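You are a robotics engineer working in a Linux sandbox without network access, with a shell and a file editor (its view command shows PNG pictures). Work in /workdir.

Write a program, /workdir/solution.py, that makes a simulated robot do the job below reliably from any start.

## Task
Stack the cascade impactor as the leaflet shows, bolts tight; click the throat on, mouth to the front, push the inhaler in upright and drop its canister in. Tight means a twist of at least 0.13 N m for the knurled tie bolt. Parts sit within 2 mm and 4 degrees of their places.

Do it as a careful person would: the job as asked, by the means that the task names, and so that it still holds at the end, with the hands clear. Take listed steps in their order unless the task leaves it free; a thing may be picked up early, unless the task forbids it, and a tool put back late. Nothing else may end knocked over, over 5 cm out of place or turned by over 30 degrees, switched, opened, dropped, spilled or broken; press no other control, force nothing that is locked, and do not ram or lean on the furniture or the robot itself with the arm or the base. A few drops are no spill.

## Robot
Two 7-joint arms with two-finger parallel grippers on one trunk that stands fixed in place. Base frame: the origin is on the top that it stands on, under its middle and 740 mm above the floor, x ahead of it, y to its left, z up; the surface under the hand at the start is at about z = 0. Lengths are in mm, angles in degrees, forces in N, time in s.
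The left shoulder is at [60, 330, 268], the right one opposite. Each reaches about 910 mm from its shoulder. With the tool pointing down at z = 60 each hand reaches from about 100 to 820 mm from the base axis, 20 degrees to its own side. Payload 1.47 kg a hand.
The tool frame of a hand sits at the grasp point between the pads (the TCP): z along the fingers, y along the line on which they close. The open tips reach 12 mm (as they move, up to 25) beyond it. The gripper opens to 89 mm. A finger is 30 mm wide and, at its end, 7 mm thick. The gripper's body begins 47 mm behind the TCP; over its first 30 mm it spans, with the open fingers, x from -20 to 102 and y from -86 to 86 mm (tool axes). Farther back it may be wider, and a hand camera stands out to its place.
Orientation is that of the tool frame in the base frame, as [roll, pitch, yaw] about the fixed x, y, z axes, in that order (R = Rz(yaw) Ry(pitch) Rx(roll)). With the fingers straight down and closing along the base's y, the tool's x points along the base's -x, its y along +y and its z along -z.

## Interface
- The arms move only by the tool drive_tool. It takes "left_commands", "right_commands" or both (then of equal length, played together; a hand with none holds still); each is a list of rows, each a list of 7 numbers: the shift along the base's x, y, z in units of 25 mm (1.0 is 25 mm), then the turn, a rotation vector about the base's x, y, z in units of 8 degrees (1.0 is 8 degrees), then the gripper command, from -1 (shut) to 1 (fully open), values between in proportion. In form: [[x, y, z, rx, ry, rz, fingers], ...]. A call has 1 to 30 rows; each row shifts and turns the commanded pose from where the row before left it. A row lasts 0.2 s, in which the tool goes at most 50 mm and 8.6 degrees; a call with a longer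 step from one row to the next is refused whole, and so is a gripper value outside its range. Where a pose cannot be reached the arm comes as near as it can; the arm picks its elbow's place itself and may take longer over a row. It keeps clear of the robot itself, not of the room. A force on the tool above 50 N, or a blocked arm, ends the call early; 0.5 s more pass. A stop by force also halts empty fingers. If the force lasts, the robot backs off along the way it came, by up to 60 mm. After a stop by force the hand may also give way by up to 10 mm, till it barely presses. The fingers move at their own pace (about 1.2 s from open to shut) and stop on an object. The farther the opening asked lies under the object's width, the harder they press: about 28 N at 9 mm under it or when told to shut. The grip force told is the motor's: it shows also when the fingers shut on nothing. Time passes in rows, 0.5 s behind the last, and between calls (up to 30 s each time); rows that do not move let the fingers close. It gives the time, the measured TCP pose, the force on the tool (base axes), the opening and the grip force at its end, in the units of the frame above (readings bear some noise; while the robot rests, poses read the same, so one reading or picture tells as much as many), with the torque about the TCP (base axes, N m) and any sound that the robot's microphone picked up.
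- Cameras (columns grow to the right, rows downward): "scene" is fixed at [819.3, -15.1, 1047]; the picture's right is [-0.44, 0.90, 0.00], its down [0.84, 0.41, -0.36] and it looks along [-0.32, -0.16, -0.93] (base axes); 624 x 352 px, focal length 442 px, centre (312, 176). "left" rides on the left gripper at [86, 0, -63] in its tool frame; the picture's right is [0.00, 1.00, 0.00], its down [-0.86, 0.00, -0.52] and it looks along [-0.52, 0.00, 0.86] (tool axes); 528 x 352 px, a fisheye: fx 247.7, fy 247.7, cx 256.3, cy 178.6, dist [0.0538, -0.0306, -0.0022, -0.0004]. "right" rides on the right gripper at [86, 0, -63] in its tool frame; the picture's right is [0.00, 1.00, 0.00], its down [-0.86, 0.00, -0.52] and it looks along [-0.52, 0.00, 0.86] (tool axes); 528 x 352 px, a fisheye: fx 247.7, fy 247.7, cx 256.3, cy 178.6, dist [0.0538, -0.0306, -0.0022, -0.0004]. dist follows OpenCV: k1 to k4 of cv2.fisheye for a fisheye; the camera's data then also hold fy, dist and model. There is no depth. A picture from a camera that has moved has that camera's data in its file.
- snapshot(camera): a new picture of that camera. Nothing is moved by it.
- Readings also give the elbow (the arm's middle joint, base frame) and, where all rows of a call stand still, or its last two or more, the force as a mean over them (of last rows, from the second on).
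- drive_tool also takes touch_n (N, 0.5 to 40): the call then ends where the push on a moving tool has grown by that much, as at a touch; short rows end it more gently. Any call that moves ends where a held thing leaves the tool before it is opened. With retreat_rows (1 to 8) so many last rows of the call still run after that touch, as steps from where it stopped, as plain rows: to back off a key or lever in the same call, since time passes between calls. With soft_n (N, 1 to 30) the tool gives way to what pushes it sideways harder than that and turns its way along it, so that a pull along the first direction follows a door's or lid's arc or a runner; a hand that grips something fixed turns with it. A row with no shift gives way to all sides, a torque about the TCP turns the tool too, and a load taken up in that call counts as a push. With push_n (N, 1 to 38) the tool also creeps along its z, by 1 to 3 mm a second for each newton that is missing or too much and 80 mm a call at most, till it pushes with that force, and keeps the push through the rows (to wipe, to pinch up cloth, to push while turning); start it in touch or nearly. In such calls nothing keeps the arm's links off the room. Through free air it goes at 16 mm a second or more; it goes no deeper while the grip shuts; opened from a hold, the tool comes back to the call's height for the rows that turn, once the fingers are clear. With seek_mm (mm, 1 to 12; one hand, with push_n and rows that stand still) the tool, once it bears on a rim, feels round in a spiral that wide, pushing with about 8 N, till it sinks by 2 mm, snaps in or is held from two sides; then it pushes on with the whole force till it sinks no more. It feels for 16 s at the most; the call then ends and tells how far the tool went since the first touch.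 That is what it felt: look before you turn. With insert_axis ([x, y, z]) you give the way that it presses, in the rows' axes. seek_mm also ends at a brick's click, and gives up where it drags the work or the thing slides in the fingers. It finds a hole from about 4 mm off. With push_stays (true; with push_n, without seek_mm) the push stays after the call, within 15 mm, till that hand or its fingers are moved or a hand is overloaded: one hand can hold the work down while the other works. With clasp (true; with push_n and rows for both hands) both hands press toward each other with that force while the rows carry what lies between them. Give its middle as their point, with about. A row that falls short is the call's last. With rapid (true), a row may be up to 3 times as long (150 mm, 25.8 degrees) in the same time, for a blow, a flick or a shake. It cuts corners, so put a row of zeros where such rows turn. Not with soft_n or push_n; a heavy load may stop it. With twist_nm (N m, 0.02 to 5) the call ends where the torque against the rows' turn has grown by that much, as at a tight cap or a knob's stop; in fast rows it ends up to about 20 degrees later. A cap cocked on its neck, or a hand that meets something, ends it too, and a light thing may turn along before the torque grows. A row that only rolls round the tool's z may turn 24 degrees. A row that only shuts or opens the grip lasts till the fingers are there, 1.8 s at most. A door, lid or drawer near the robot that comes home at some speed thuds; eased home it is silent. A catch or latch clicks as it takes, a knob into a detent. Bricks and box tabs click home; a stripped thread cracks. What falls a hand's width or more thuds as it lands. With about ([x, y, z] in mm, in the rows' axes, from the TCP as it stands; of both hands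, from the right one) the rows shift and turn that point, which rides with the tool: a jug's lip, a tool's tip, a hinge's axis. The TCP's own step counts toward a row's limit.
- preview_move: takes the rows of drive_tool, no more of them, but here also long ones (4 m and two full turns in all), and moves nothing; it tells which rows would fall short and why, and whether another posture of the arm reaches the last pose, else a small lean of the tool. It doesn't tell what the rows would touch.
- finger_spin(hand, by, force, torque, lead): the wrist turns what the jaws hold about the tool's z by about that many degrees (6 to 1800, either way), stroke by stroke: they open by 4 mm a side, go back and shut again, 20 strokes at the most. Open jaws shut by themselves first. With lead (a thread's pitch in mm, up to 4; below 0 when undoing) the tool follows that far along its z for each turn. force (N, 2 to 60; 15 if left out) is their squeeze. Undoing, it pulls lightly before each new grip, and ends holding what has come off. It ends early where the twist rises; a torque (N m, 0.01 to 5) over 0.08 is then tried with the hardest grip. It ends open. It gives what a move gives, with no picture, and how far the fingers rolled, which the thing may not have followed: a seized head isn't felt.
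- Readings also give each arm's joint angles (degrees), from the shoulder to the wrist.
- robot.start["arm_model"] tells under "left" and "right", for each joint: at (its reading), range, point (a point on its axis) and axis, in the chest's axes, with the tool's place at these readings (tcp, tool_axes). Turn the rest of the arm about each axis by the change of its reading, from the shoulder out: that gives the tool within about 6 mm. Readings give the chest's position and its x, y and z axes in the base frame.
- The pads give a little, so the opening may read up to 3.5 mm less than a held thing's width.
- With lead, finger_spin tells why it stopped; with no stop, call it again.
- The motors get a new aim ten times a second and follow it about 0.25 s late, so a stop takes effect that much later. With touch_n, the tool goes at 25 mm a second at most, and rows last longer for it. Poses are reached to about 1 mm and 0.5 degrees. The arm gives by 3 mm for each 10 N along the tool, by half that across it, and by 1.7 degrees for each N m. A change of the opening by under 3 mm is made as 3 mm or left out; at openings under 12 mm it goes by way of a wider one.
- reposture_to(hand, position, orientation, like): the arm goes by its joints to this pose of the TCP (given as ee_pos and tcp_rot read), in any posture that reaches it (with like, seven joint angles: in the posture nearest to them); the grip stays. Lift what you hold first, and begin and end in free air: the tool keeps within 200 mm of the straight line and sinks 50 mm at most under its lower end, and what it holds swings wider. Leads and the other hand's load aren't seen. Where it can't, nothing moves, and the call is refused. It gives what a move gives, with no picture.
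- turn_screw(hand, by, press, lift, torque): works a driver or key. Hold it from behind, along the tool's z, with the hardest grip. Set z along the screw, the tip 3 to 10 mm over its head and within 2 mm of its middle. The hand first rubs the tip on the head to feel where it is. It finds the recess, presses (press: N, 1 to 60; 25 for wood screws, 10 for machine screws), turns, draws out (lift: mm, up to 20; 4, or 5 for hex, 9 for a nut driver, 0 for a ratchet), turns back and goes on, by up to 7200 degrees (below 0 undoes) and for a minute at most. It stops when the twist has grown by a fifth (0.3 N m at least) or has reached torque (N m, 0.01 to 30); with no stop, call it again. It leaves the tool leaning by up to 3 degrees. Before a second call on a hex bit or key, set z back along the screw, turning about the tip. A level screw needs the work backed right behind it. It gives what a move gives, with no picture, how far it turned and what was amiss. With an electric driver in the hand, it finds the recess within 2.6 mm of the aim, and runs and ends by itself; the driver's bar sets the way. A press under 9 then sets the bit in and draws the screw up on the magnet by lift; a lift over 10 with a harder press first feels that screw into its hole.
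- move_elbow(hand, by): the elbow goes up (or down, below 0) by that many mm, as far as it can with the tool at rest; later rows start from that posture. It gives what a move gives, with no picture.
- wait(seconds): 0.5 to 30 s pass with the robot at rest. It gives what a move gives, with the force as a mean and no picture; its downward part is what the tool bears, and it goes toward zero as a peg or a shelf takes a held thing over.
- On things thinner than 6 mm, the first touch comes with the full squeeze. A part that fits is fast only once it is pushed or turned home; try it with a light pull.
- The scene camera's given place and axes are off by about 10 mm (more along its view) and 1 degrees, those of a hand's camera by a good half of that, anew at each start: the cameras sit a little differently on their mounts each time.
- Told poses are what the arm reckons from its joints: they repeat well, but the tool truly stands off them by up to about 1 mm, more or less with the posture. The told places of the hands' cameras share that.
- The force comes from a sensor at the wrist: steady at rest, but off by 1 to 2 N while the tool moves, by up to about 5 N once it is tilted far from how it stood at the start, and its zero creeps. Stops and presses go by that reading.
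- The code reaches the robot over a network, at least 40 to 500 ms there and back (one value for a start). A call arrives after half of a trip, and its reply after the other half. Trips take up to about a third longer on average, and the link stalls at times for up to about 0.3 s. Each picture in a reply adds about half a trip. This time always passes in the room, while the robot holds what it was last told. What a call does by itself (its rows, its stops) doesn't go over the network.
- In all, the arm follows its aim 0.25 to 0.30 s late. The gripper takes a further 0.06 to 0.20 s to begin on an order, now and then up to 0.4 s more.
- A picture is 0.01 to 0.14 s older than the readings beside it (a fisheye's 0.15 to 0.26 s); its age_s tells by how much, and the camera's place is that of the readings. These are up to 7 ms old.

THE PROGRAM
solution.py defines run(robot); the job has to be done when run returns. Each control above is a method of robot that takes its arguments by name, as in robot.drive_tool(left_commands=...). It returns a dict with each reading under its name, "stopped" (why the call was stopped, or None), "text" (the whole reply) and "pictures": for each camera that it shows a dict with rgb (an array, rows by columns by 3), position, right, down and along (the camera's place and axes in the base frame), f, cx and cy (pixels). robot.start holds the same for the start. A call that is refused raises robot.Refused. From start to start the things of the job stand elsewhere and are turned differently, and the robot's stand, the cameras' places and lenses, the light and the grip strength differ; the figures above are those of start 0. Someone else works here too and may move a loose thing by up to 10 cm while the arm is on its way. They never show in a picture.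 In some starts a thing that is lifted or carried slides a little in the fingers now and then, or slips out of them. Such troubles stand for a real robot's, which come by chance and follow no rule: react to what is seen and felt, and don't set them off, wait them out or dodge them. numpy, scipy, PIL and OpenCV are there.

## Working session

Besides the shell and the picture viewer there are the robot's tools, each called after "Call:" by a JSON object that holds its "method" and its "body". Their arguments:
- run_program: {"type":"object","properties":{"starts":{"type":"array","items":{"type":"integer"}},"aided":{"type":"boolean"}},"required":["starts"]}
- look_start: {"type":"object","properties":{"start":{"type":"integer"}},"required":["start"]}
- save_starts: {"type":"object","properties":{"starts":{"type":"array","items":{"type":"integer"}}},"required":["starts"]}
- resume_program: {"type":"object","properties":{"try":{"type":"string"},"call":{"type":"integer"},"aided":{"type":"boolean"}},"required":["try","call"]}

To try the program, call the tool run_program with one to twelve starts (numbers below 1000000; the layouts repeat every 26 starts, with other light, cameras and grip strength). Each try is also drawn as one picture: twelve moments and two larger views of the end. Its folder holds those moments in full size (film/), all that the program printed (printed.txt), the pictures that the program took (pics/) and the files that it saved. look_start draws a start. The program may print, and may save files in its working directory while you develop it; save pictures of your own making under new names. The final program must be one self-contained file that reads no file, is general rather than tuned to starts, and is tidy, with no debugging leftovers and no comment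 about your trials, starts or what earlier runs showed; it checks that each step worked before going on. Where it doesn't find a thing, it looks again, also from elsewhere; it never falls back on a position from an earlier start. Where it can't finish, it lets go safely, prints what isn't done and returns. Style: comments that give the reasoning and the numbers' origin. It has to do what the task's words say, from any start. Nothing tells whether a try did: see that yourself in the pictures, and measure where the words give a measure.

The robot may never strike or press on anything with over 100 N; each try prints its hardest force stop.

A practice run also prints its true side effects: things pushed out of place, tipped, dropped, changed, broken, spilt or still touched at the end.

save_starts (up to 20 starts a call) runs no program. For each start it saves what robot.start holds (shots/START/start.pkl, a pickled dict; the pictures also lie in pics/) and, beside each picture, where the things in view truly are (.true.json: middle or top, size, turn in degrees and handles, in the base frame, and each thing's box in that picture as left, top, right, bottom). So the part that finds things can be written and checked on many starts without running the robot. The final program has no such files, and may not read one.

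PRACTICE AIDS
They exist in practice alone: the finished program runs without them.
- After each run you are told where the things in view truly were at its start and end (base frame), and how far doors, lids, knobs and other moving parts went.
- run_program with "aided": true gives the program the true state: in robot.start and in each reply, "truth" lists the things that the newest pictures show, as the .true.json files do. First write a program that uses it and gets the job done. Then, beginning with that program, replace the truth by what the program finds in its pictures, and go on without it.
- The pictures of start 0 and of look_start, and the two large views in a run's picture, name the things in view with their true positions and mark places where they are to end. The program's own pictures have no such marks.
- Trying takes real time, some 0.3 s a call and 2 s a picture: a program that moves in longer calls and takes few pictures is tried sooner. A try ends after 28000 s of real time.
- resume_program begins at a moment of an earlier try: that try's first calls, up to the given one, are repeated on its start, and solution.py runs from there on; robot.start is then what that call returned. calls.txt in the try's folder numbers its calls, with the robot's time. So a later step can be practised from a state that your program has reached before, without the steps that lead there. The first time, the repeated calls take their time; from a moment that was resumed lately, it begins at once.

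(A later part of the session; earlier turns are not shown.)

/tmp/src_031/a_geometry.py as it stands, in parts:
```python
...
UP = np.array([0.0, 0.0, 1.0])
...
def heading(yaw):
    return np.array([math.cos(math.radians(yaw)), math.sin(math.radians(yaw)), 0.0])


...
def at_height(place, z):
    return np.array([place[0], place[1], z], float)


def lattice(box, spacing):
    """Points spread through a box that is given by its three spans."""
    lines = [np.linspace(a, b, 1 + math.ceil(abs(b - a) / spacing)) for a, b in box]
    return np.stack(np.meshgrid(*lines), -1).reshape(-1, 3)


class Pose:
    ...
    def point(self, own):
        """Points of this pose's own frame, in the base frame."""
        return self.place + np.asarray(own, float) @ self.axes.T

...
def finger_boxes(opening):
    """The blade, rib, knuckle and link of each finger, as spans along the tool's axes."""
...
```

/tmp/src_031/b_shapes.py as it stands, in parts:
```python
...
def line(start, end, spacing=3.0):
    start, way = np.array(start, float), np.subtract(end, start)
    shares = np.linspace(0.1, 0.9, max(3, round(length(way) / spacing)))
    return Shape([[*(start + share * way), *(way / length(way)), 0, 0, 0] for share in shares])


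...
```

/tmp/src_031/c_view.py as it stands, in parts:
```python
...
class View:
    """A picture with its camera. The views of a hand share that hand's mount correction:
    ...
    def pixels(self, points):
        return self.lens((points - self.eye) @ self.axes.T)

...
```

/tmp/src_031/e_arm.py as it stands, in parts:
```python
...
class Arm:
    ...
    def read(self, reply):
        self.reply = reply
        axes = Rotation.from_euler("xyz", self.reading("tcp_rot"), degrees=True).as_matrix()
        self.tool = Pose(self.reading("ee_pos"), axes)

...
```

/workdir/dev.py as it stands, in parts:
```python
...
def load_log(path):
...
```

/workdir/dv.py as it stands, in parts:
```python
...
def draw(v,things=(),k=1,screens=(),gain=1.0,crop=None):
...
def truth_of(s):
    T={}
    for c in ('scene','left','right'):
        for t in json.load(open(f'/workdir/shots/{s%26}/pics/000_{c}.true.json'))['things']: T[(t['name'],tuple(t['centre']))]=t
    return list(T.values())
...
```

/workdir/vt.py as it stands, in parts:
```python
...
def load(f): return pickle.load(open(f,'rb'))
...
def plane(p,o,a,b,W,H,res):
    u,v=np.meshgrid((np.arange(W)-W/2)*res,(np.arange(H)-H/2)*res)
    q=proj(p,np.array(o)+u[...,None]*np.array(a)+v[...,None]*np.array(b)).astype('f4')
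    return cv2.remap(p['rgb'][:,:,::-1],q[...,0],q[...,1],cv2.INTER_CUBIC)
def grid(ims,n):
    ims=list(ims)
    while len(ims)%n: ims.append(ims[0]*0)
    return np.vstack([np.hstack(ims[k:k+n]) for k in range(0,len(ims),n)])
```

```bash
cd /workdir; cat lg.py rp.py dv.py replay.py st.py; cat exp2.py
```

```text
exec(open('dv.py').read())
L=load_log(f'runs/{sys.argv[1]}/log.pkl'); np.set_printoptions(precision=1,suppress=True,linewidth=200)
f=lambda a,p=1:'['+' '.join(('%.'+str(p)+'f')%x for x in a)+']'
for n in range(int(sys.argv[2]),min(len(L),int(sys.argv[3])+1)):
    name,a,r=L[n]
    if name=='drive_tool':
        s='left' if 'left_commands' in a else 'right'; c=np.array(a[s+'_commands'])
        print(n,s[0],len(c),f(c[:,:3].sum(0)*25),f(c[:,3:6].sum(0)*8,0),'>',f(r[s+'_ee_pos']),f(r[s+'_tcp_rot']),'F',f(r[s+'_force']),'j',f(r[s+'_joint angles'],0),'e',f(r[s+'_elbow'],0),(r['stopped'] or '')[:14])
    else: print(n,name)
# pictures of a run with the believed poses drawn in:  [W= H= G=] rp.py RUN n1,n2 zoom ztool|full [nomarks]
exec(open('dv.py').read())
import os
want=[int(x) for x in sys.argv[2].split(',')]; K=float(sys.argv[3]); full=sys.argv[4]=='full'; E=os.environ.get
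ims=[]
for n,v in looks(sys.argv[1],want).items():
    T=[t for t in things_of(v) if full or apart(t.place,v.tool.place)<130]
    im=draw(v,T if len(sys.argv)<=5 else (),K,screens=T,crop=None if full else (v.tool.point([0,0,float(sys.argv[4])]),int(E('W',400)),int(E('H',500))),gain=float(E('G',1.2)))
    cv2.putText(im,str(n),(5,20),0,.7,(255,255,255),2); ims.append(im)
cv2.imwrite('v/a.png',vt.grid(ims,min(2 if full else 4,len(ims))))
# offline helpers
exec(open('/workdir/core.py').read())

exec(open('/workdir/dev.py').read())
import vt, json, sys, time
def views_of(path):
    """[(side, view, tool, opening, n)]"""
    L=load_log(path); last=_unpack(L[0][2]); M={'left':np.zeros(6),'right':np.zeros(6)}; out=[]
    for n,(name,args,r) in enumerate(L):
        r=_unpack(r); last={**last,**r}
        if name=='snapshot' and args['camera']!='scene':
            s=args['camera']; v=View(r['pictures'][s],M[s])
            v.tool=Pose(last[s+'_ee_pos'],Rotation.from_euler('xyz',last[s+'_tcp_rot'],degrees=True).as_matrix()); v.opening=last[s+'_opening']
            v.mask_gripper(v.tool,v.opening); v.side=s; v.n=n; out.append(v)
    return _unpack(L[0][2]),out
def draw(v,things=(),k=1,screens=(),gain=1.0,crop=None):
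    im=cv2.resize(np.clip(v.rgb[:,:,::-1]*gain,0,255).astype('u1'),None,fx=k,fy=k,interpolation=cv2.INTER_CUBIC)
    for t in things:
        P,_=t.edges_for(v,screens)
        for q in v.pixels(P): cv2.circle(im,(int((q[0]+.5)*k),int((q[1]+.5)*k)),0 if k<3 else 1,(255,0,255),-1)
    if crop is not None:
        c=v.pixels(np.array(crop[0],float))*k; w,h=crop[1:]
        im=cv2.getRectSubPix(im,(w,h),(float(c[0]),float(c[1])))
    return im
def truth_of(s):
    T={}
    for c in ('scene','left','right'):
        for t in json.load(open(f'/workdir/shots/{s%26}/pics/000_{c}.true.json'))['things']: T[(t['name'],tuple(t['centre']))]=t
    return list(T.values())
def true_base(s):
    b=[t for t in truth_of(s) if 'base' in t['name']][0]
    return Thing(BASE,at_height(np.array(b['centre'])+11*heading(b['yaw']-90),0),b['yaw']-90)
SURV=(0,6,11,17,28,39,50,77)
import pickle
def looks(run,only=None):
    out={}; L=load_log(f'/workdir/runs/{run}/log.pkl'); D=load_log(f'/workdir/runs/{run}/looks.pkl')
    for d in D:
        if only and d['n'] not in only: continue
        pic=_unpack(L[d['n']][2])['pictures'][d['side']]
        mount=[e for e in D if e['side']==d['side']][-1]['mount']
        v=View(pic,mount); v.tool=Pose(*d['tool']); v.opening=d['opening']; v.mask_gripper(v.tool,v.opening)
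        v.n=d['n']; v.side=d['side']; v.step=d['step']; v.held=d['held']; v.stack=Pose(*d['stack']) if d['stack'] else None
        v.parts=[(n,Pose(*p),l) for n,p,l in d['parts']]; v.pose={n:p for n,p,l in v.parts}
        out[v.n]=v
    return out
KINDS={k.name:k for k in STAGE_KINDS+[FILTER_KIND,CUP_KIND,CONE_KIND,BOLT_KIND,THROAT_KIND,INHALER_KIND,CANISTER_KIND]}
def things_of(v):
    T=[thing_at(BOLT if n=='bolt' else KINDS[n].shape,p) for n,p,l in v.parts if p.place.any() and (l or not n.endswith(('stage','cup','filter')))]
    return T+([thing_at(stack_shape(sum(not l for n,p,l in v.parts[:6])),v.stack)] if v.stack else [])
def thing_at(shape,pose):
    t=Thing(shape,pose.place); t.axes=pose.axes.copy(); return t
def fit_sizes(make,q,groups,fixed=(),reaches=(4,3,3,2,2,1.5,1.5,1.5),screens=lambda v:()):
    q=np.array(q,float); T=[thing_at(make(q),p) for _,p,_ in groups]
    for it,reach in enumerate(reaches):
        sh=make(q); rows=[]; want=[]; nq=len(q); N=nq+6*len(T); alt=[make(q+0.02*e) for e in np.eye(nq)]
        for k,((views,_,fr),t) in enumerate(zip(groups,T)):
            t.shape=sh
            for v in views:
                P,off,pull=v.misses(t,reach,screens(v)); ok=np.isfinite(off); P,off,pull=P[ok],off[ok],pull[ok]
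                if not len(P): continue
                R=np.zeros((len(P),N))
                R[:,nq+6*k:nq+6*k+len(fr)]=np.hstack([pull,np.radians(np.cross(P-t.place,pull))])@fr.T
                for j in range(nq):
                    Q=t.point(alt[j].seen_from(t.own(v.eye))[0])
                    i=np.linalg.norm(P[:,None]-Q[None],axis=2).argmin(1); D=(Q[i]-P); D[np.linalg.norm(D,axis=1)>0.1]=0
                    R[:,j]=np.sum(D*pull,1)/0.02
                rows.append(R); want.append(off)
        R=np.vstack(rows); w=np.concatenate(want); x=np.zeros(N); reg=0.1*np.eye(N)
        for j in fixed: reg[j,j]=1e5
        for _ in range(10):
            W=R.T/(1+((w-R@x)/(0.25*reach))**2); x=np.linalg.solve(W@R+reg,W@w)
        q+=x[:nq]
        for k,((views,_,fr),t) in enumerate(zip(groups,T)):
            m=x[nq+6*k:nq+6*k+len(fr)]@fr; t.place=t.place+m[:3]; t.axes=turn(m[3:])@t.axes
    print(q, np.median(abs(w)).round(2))
    for (views,p,_),t in zip(groups,T):
        t.shape=make(q); print([v.n for v in views],p.own(t.place),round(t.yaw-p.yaw,1),np.array([agreement([v],t,screens(v)) for v in views]))
    return q,T
def survey_group(r,name,fr):
    L=looks(r); v=[v for v in L.values() if v.step!='find the parts'][0]; p=v.pose[name]
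    return ([w for w in L.values() if w.step=='find the parts' and apart(w.tool.place,p.place)<160 and w.tool.place[2]>200],p,fr)
# replay.py RUN [N]: the present code on a run's log, from the step that begins at call N
exec(open('dv.py').read())
n=int(sys.argv[2]) if len(sys.argv)>2 else 0; DEV['out']=None
if n: resume_from(f'runs/{sys.argv[1]}',n)
REC=Recorder(None,load_log(f'runs/{sys.argv[1]}/log.pkl'),None,n)
try: _run(REC)
except EndOfLog: print('end',REC.n)
# st.py RUN: the calls at which the steps begin
exec(open('dv.py').read())
print([(s[0],s[2][-14:]) for s in load_log(f'runs/{sys.argv[1]}/states.pkl')])
def _run(robot):
    J=Job(robot); set_state(J,[s for s in load_log(RESUME[0]+'/states.pkl') if 'tighten' in s[2]][0][3])
    L=load_log(RESUME[0]+'/log.pkl')[:RESUME[1]+1]
    for a in J.arms:
        a.read([e[2] for e in L if a.side+'_ee_pos' in e[2]][-1])
    bolt=J.bolts[0]; arm=J.see_head(bolt); back=arm.tool
    def truth():
        arm.go(back.shifted([-40,-220,90]))
        T=robot.snapshot(camera='scene').get('truth')
        trace('truth',' '.join('%s %s y%s t%s %s'%(t['name'][-4:],t['centre'],t['yaw'],t['tilt'],t['foot_top_z']) for t in T if 'bolt' in t['name'] or 'cone' in t['name']))
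        arm.go(back)
    truth()
    for angle in (100,200,270,270,270,100):
        J.reach_round(arm,bolt); J.wind_back(arm)
        zero=np.mean([arm.twist() for _ in range(3)]); arm.asked=0; arm.stand(3,soft_n=2); start=arm.roll_now(); out=[]; tw=0
        for _ in range(12):
            left=angle-(start-arm.roll_now())
            if left<5: break
            s=arm.drive([[0,0,0,0,0,-5]]*min(30,round(left/5)),twist_nm=max(0.17-tw,0.04)); tw=arm.twist()-zero
            out.append('%.0f%s:%.2f'%(start-arm.roll_now(),'S' if s else '',tw))
        trace('stroke',' '.join(out))
        J.leave(arm); truth()
```

View /workdir/start0/pics/000_scene.png

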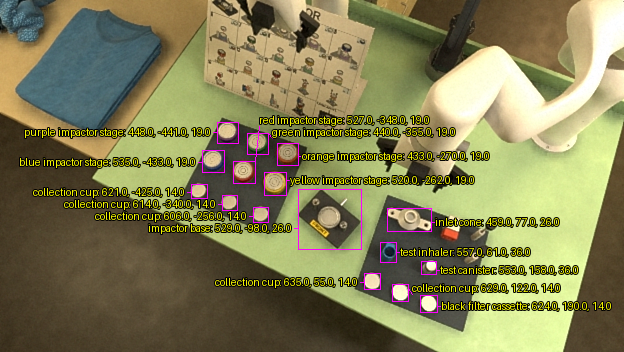

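```bash
cd /workdir; ls runs/031_start101 runs/031_start101/film | head -50; cat runs/031_start101/trace.txt | cut -c1-170 | sed -n 1,75p; cat vt.py
```

```text
runs/031_start101:
calls.txt
film
film.png
log.pkl
looks.pkl
pics
printed.txt
solution.py
states.pkl
trace.txt

runs/031_start101/film:
00_0s.png
01_50s.png
02_87s.png
03_143s.png
04_226s.png
05_314s.png
06_479s.png
07_626s.png
08_770s.png
09_948s.png
10_1111s.png
11_1327s.png
[0 0] STEP find the parts
[0 0] plates [0.7  0.48 0.8 ]
[2 5]    elbow right [ 48. -32. -48. 118. -23.  85. -88.] [  10.  -20.  -21.  119.   -7.   80. -103.] None
[13 24]    elbow left [ 15.  41.  36.  83. -25.  64. -55.] [ 20.  39.  29.  83. -20.  62. -58.] None
[14 24] calibrated left [-4.93 -2.1  -4.93  0.26 -0.31 -0.31] [0.83 0.83 0.83 0.83 0.83 0.83 0.83] [547.29 -85.44   0.  ] -2.63
[27 50] calibrated right [-0.13  4.37 -7.56 -0.03  0.06 -0.07] [0.75 0.75 0.75 0.76 0.75 0.75 0.76] [547.9  -84.82   0.  ] -2.71
[27 50] located purple stage [ 446.09 -426.37    8.  ] 0.00 0.85 0.88
[27 50] located blue stage [ 533.74 -426.13    8.  ] 0.00 0.85 0.88
[27 50] located green stage [ 445.91 -339.59    8.  ] 0.00 0.86 0.88
[27 50] located yellow stage [ 533.65 -252.55    8.  ] 0.00 0.92 0.87
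[27 50] located orange stage [ 445.94 -252.56    8.  ] 0.00 0.91 0.88
[27 50] located red stage [ 533.7  -339.38    8.  ] 0.00 0.91 0.93
[27 50] located cone [437.24  77.98   8.  ] 5.37 0.80 0.89
[27 50] located throat [411.31 172.86   8.  ] 5.14 0.85 0.93
[27 50] located inhaler [543.45  64.56   8.  ] 5.67 0.81 0.96
[27 50] located bolt [405.42 235.61   8.  ] 0.00 0.86 0.85
[27 50] located bolt [465.55 241.96   8.  ] 0.00 0.72 0.96
[27 50] located canister [530.05 161.16   8.  ] 0.00 0.97 0.90
[27 50] located filter [600.64 193.82   8.  ] 0.00 0.98 0.97
[27 50] located cup [606.91 126.23   8.  ] 0.00 0.97 0.92
[27 50] located cup [ 621.08 -253.49    8.  ] 0.00 0.97 0.82
[27 50] located cup [ 621.45 -424.98    8.  ] 0.00 0.97 0.75
[27 50] located cup [ 621.29 -339.25    8.  ] 0.00 0.97 0.82
[27 50] located cup [613.12  58.34   8.  ] 0.00 0.96 0.93
[27 50] STEP put the filter on the base
[27 50] plan filter left [  0. 165.   0.   0.] 315 79.20
[32 67]    see filter [-0.42 -0.94  0.  ] 0.00 1.00
[34 68]    see filter [0.19 0.48 0.  ] 0.00 0.89
[39 74]    gripped 35.90 28.60 [-0.3  -0.76  0.4 ]
[40 74]    see filter [-0.95 -0.78  0.  ] 0.00 0.98
[43 79]    elbow left [ 21.  43.  27.  79. -21.  62. -11.] [ 26.  42.  20.  79. -15.  62. -14.] None
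[45 80]    see filter [ 0.06 -0.04  0.  ] 0.00 0.98
[45 80]    stack [546.78 -85.93] -2.48 0.89
[47 84]    stop stopped in row 7 (left hand): touch None 35.90
[47 84]    felt [ 0.26 -0.12 -0.05] [ 0.4 -0.3  0.7]
[48 86]    settled [ 0.77 -0.27 -0.14] tool [ 0.27 -0.31  0.1 ] [-0.13 -0.18 -0.  ] [-0.4  0.4  4.5]
[51 88]    stack [546.72 -85.5 ] -2.88 0.90
[51 88]    see filter [ 0.68 -0.05  0.  ] 0.00 0.91
[51 88] STEP stack the purple stage
[51 88] plan purple stage right [  0.   165.     0.     0.01] 75 75
[56 98]    see purple stage [0.73 0.5  0.  ] 0.00 0.84
[58 99]    see purple stage [-0.48  0.54  0.  ] 0.00 0.89
[63 105]    gripped 53.20 27.00 [ 0.46 -0.27  0.74]
[64 105]    see purple stage [0.38 0.04 0.  ] 0.00 0.85
[68 110]    see purple stage [ 0.01  0.08 -0.  ] 0.00 0.87
[68 110]    stack [548.11 -84.36] -2.63 0.86
[72 116]    stop stopped in row 8 (right hand): touch None 53.20
[72 116]    felt [ 0.48 -0.08  0.41] [-0.4 -0.2  0.8]
[73 118]    settled [ 0.55 -0.06  0.41] tool [0. 0. 0.] [ 0.03 -0.14  0.  ] [-0.9 -0.3  5.3]
[76 121]    stack [547.57 -84.24] -2.55 0.78
[76 121]    see purple stage [-0.18 -0.43  0.  ] 0.00 0.82
[76 121] STEP put a cup under the blue stage
[76 121] plan cup right [  0.   165.     0.     0.01] 75 75
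[79 126]    see cup [-0.92  0.6   0.  ] 0.00 0.98
[81 128]    see cup [-0.42 -0.05  0.  ] 0.00 0.98
[85 133]    gripped 35.60 26.80 [ 0.19 -0.38 -0.5 ]
[86 133]    see cup [-0.13  0.08  0.  ] 0.00 0.92
[90 138]    see cup [-0.15  0.2   0.  ] 0.00 0.82
[90 138]    stack [547.93 -84.87] -2.58 0.78
[93 142]    stop stopped in row 8 (right hand): touch None 35.60
[93 142]    felt [ 0.65  0.2  -0.04] [-0.2 -0.3  0.6]
[94 144]    settled [ 0.65  0.26 -0.24] tool [-0.05 -0.08  0.2 ] [ 0.11 -0.19  0.  ] [-0.5 -0.2  4.8]
[97 147]    stack [547.95 -84.68] -2.67 0.88
[97 147]    see cup [ 0.26 -0.52  0.  ] 0.00 0.91
[97 147] STEP stack the blue stage
[97 147] plan blue stage right [  0.   165.     0.     0.01] 75 75
[101 152]    see blue stage [0.15 0.48 0.  ] 0.00 0.84
[103 153]    see blue stage [0.08 0.51 0.  ] 0.00 0.89
[107 159]    gripped 53.20 27.00 [ 0.53 -0.75  0.54]
[108 159]    see blue stage [-0.24 -0.02  0.  ] 0.00 0.84
[112 164]    see blue stage [-0.04  0.09 -0.  ] 0.00 0.88
[112 164]    stack [547.93 -84.16] -2.70 0.80
[115 169]    stop stopped in row 8 (right hand): touch None 53.20
[115 169]    felt [ 0.5   0.38 -0.19] [ 0.2 -0.2  0. ]
[116 171]    settled [ 0.93  0.59 -0.19] tool [0.44 0.31 0.  ] [-0.03  0.14  0.1 ] [-0.9 -0.7  4.6]
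import pickle,cv2,numpy as np,sys,glob
def load(f): return pickle.load(open(f,'rb'))
def undist(p,f=400,W=1000,H=800,Rv=None):
    u,v=np.meshgrid(np.arange(W)-W/2,np.arange(H)-H/2)
    d=np.stack([u/f,v/f,np.ones_like(u)],-1)
    if Rv is not None: d=d@Rv.T
    r=np.hypot(d[...,0],d[...,1]); th=np.arctan2(r,d[...,2]); k=p['dist']
    td=th*(1+k[0]*th**2+k[1]*th**4+k[2]*th**6+k[3]*th**8)/np.maximum(r,1e-9)
    return cv2.remap(p['rgb'][:,:,::-1],(p['cx']+p['f']*td*d[...,0]).astype('f4'),(p['cy']+p['fy']*td*d[...,1]).astype('f4'),cv2.INTER_CUBIC)
def big(p,k=3): return cv2.resize(p['rgb'][:,:,::-1],None,fx=k,fy=k,interpolation=cv2.INTER_CUBIC)
def ray(p,u,v):
    x=(np.asarray(u,float)-p['cx'])/p['f']; y=(np.asarray(v,float)-p['cy'])/p.get('fy',p['f'])
    if 'dist' in p:
        td=np.hypot(x,y); th=td.copy(); k=p['dist']
        for _ in range(20): th=td/(1+k[0]*th**2+k[1]*th**4+k[2]*th**6+k[3]*th**8)
        s=np.sin(th)/np.maximum(td,1e-9); d=np.stack([x*s,y*s,np.cos(th)],-1)
    else:
        d=np.stack([x,y,np.ones_like(x)],-1); d/=np.linalg.norm(d,axis=-1,keepdims=True)
    return d@np.array([p['right'],p['down'],p['along']])
def proj(p,X):
    d=(np.asarray(X,float)-p['position'])@np.array([p['right'],p['down'],p['along']]).T
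    if 'dist' in p:
        r=np.hypot(d[...,0],d[...,1]); th=np.arctan2(r,d[...,2]); k=p['dist']
        td=th*(1+k[0]*th**2+k[1]*th**4+k[2]*th**6+k[3]*th**8)/np.maximum(r,1e-9)
    else: td=1/d[...,2]
    return np.stack([p['cx']+p['f']*td*d[...,0],p['cy']+p.get('fy',p['f'])*td*d[...,1]],-1)
def onz(p,u,v,z):
    d=ray(p,u,v); return p['position']+d*((z-p['position'][2])/d[...,2])[...,None]
def tri(obs):
    A=np.zeros((3,3)); b=np.zeros(3)
    for p,u,v in obs:
        d=ray(p,u,v); M=np.eye(3)-np.outer(d,d); A+=M; b+=M@p['position']
    return np.linalg.solve(A,b)
def plane(p,o,a,b,W,H,res):
    u,v=np.meshgrid((np.arange(W)-W/2)*res,(np.arange(H)-H/2)*res)
    q=proj(p,np.array(o)+u[...,None]*np.array(a)+v[...,None]*np.array(b)).astype('f4')
    return cv2.remap(p['rgb'][:,:,::-1],q[...,0],q[...,1],cv2.INTER_CUBIC)
def grid(ims,n):
    ims=list(ims)
    while len(ims)%n: ims.append(ims[0]*0)
    return np.vstack([np.hstack(ims[k:k+n]) for k in range(0,len(ims),n)])
```

```bash
cd /workdir; cat > t26.py <<'E'
exec(open('dv.py').read())
L=load_log('runs/033_start101/log.pkl')
T=[e[2].get('truth') for e in L if e[2].get('truth')][-1]
for t in T: print(t)
print(json.load(open('shots/0/pics/000_scene.true.json')).keys())
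E
python3 t26.py | cut -c1-330; cat runs/031_start105/printed.txt | cut -c1-400; ls shots | tr '\n' ' '
```

```text
{'name': 'impactor base', 'centre': [539.0, -84.0, 26.0], 'size': [130.0, 112.0, 52.0], 'yaw': 89.0, 'tilt': 0, 'foot_top_z': [0.0, 52.0]}
{'name': 'purple impactor stage', 'centre': [550.0, -84.0, 31.0], 'size': [54.0, 54.0, 22.0], 'yaw': 164.0, 'tilt': 0, 'foot_top_z': [20.0, 42.0]}
{'name': 'blue impactor stage', 'centre': [550.0, -83.0, 49.0], 'size': [54.0, 54.0, 22.0], 'yaw': 164.0, 'tilt': 0, 'foot_top_z': [37.0, 60.0]}
{'name': 'green impactor stage', 'centre': [550.0, -83.0, 67.0], 'size': [54.0, 54.0, 22.0], 'yaw': 120.0, 'tilt': 0, 'foot_top_z': [55.0, 78.0]}
{'name': 'yellow impactor stage', 'centre': [550.0, -83.0, 85.0], 'size': [54.0, 54.0, 22.0], 'yaw': 105.0, 'tilt': 0, 'foot_top_z': [73.0, 96.0]}
{'name': 'orange impactor stage', 'centre': [550.0, -83.0, 103.0], 'size': [54.0, 54.0, 22.0], 'yaw': 105.0, 'tilt': 0, 'foot_top_z': [91.0, 114.0]}
{'name': 'red impactor stage', 'centre': [550.0, -83.0, 121.0], 'size': [54.0, 54.0, 22.0], 'yaw': 119.0, 'tilt': 0, 'foot_top_z': [109.0, 132.0]}
{'name': 'inlet cone', 'centre': [549.0, -84.0, 145.0], 'size': [108.0, 54.0, 36.0], 'yaw': 89.0, 'tilt': 0, 'foot_top_z': [127.0, 164.0]}
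{'name': 'test inhaler', 'centre': [536.0, 64.0, 36.0], 'size': [29.0, 45.0, 56.0], 'yaw': 95.0, 'tilt': 0, 'foot_top_z': [8.0, 64.0]}
{'name': 'test canister', 'centre': [531.0, 161.0, 36.0], 'size': [23.0, 23.0, 55.0], 'yaw': 95.0, 'tilt': 0, 'foot_top_z': [8.0, 63.0]}
{'name': 'knurled tie bolt', 'centre': [550.0, -41.0, 103.0], 'size': [22.0, 22.0, 121.0], 'yaw': -44.0, 'tilt': 0, 'foot_top_z': [42.0, 163.0]}
{'name': 'knurled tie bolt', 'centre': [549.0, -127.0, 103.0], 'size': [22.0, 22.0, 121.0], 'yaw': 5.0, 'tilt': 0, 'foot_top_z': [43.0, 164.0]}
{'name': 'throat', 'centre': [423.0, 174.0, 36.0], 'size': [32.0, 51.0, 48.0], 'yaw': 95.0, 'tilt': 0, 'foot_top_z': [12.0, 60.0]}
{'name': 'inlet board', 'centre': [510.0, 147.0, 33.0], 'size': [260.0, 250.0, 65.0], 'yaw': 95.0, 'tilt': 0, 'foot_top_z': [0.0, 65.0]}
{'name': 'stage board', 'centre': [530.0, -340.0, 4.0], 'size': [250.0, 250.0, 8.0], 'yaw': 90.0, 'tilt': 0, 'foot_top_z': [0.0, 8.0]}
{'name': 'impactor leaflet', 'centre': [267.0, -293.0, 133.0], 'size': [420.0, 193.0, 265.0], 'yaw': 97.0, 'tilt': 0, 'foot_top_z': [0.0, 265.0]}
dict_keys(['time_s', 'things'])
The cup has slipped out of the fingers.
Stopped: the cup was not found.
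Not done: put a cup under the red stage
calls 319 real 839 cpu 22
0 1 10 11 12 13 14 15 16 17 18 19 2 20 21 22 23 24 25 3 4 5 6 7 8 9 
```

```bash
cd /workdir; cat > t27.py <<'E'
import cv2,numpy as np,vt
ims=[cv2.resize(cv2.imread(f'shots/{s}/pics/000_scene.png'),(416,235),interpolation=cv2.INTER_AREA) for s in range(0,20)]
cv2.imwrite('v/a.png',vt.grid(ims,4))
E
python3 t27.py
```

```text
(no output)
```

View /workdir/v/a.png

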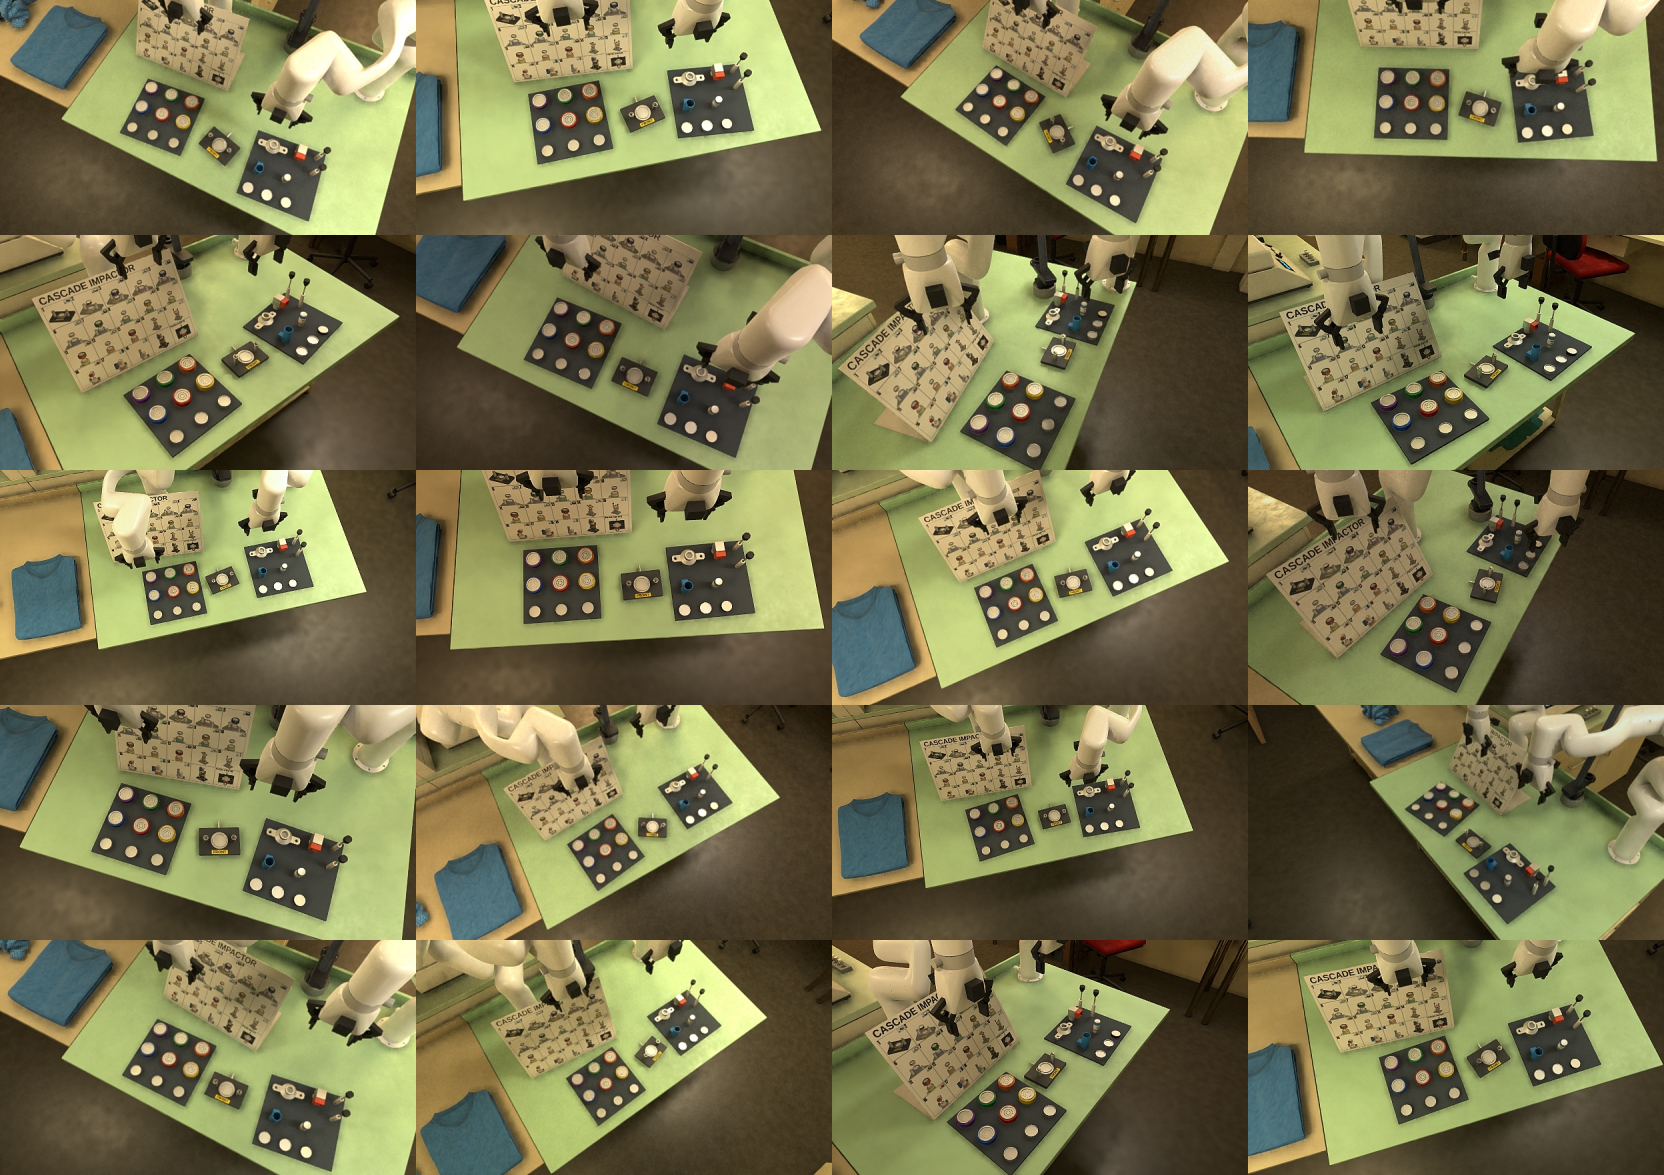

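```bash
cd /workdir; cat > t27.py <<'E'
exec(open('dv.py').read())
ims=[]
for s,side in ((6,'right'),(7,'right'),(4,'right'),(12,'left'),(9,'left'),(18,'right'),(7,'left'),(17,'left')):
    st=pickle.load(open(f'shots/{s}/start.pkl','rb')); v=View(st['pictures']['scene'])
    tool=Pose(st[side+'_ee_pos'],Rotation.from_euler('xyz',st[side+'_tcp_rot'],degrees=True).as_matrix())
    k=3; im=draw(v,(),k,gain=1.3)
    for box,col in [(((-20,102),(-86,86),(-77,-47)),(255,0,255)),(((-45,45),(-45,45),(-170,-77)),(0,0,255))]+[(b,(255,255,0)) for b in finger_boxes(88.8)[::4]]:
        C=lattice(box,1000); P=(v.pixels(tool.point(C))+.5)*k
        for i in range(8):
            for j in range(i):
                if np.sum(C[i]!=C[j])==1: cv2.line(im,tuple(np.int32(P[i])),tuple(np.int32(P[j])),col,1)
    c=v.pixels(tool.point([20,0,-70]))*k
    ims.append(cv2.getRectSubPix(im,(420,420),(float(c[0]),float(c[1]))))
cv2.imwrite('v/a.png',vt.grid(ims,4))
E
python3 t27.py
```

```text
(no output)
```

View /workdir/v/a.png

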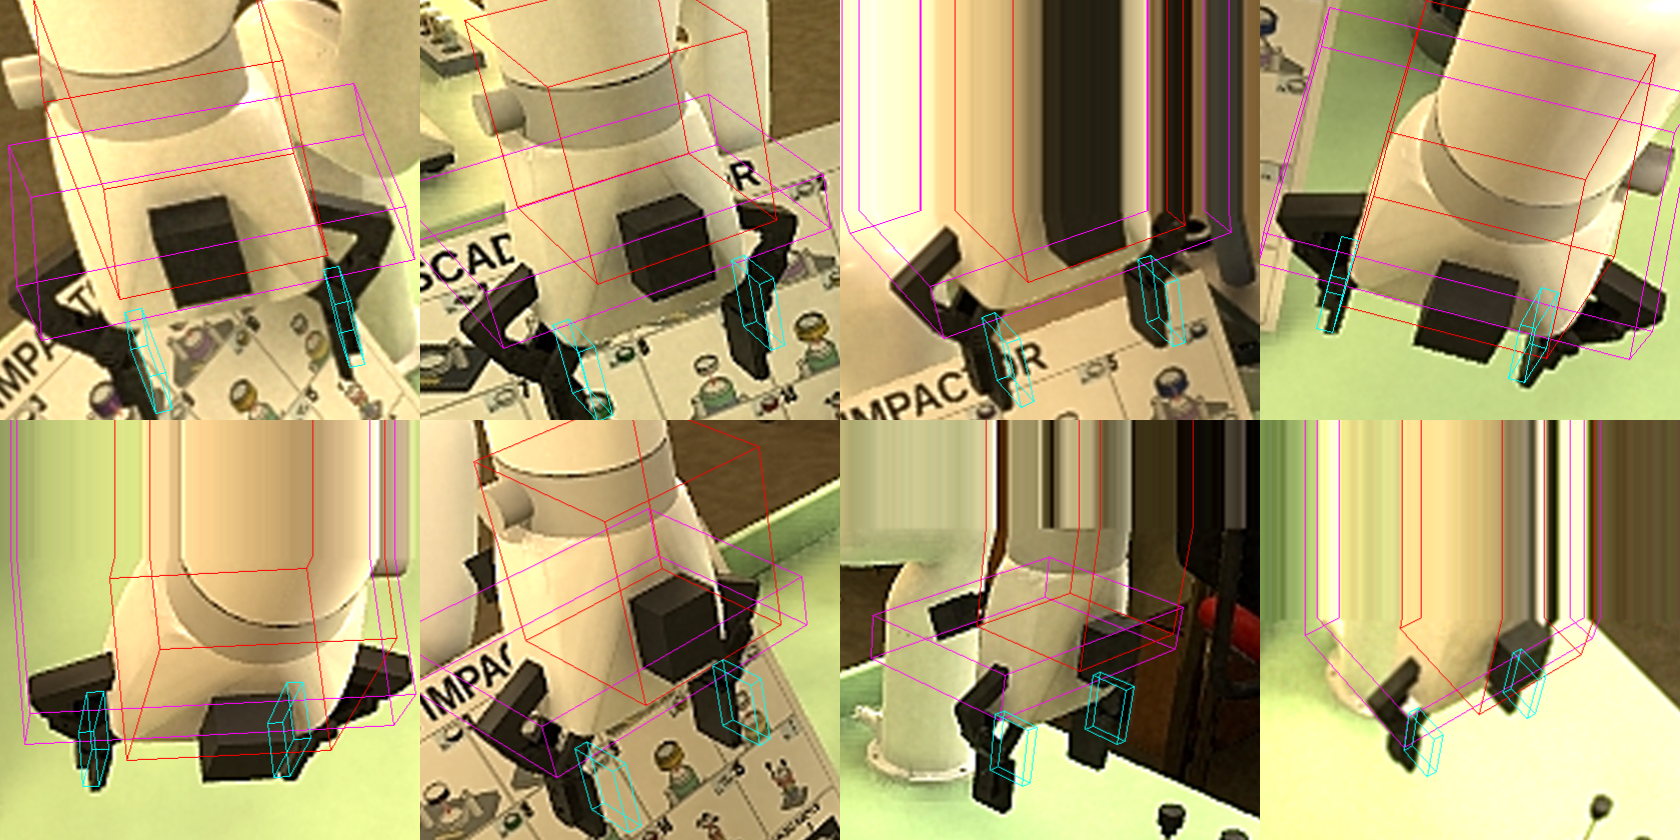

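```bash
cd /workdir; cat > t27.py <<'E'
exec(open('dv.py').read())
ims=[]
for s in range(26):
    st=pickle.load(open(f'shots/{s}/start.pkl','rb')); t=[t for t in truth_of(s) if 'leaflet' in t['name']][0]
    f=heading(t['yaw']-90); a=heading(t['yaw']); up=-0.5*f+0.866*UP
    o=at_height(t['centre'],0)+92*f+140*up
    im=vt.plane(st['pictures']['scene'],o,a,-up,330,225,1.3).astype('f4')
    g=np.percentile(im.reshape(-1,3),70,axis=0); im=np.clip(im/g*215,0,255).astype('u1')
    h=cv2.cvtColor(im,cv2.COLOR_BGR2HSV).astype('f4'); h[...,1]=np.clip(h[...,1]*1.8,0,255); im=cv2.cvtColor(h.astype('u1'),cv2.COLOR_HSV2BGR)
    cv2.putText(im,str(s),(3,14),0,.5,(0,0,255),2); ims.append(im)
cv2.imwrite('v/a.png',vt.grid(ims,5))
E
python3 t27.py
```

```text
Traceback (most recent call last):
  File "/workdir/t27.py", line 4, in <module>
    st=pickle.load(open(f'shots/{s}/start.pkl','rb')); t=[t for t in truth_of(s) if 'leaflet' in t['name']][0]
                                                         ~~~~~~~~~~~~~~~~~~~~~~~~~~~~~~~~~~~~~~~~~~~~~~~~~~^^^
IndexError: list index out of range
```

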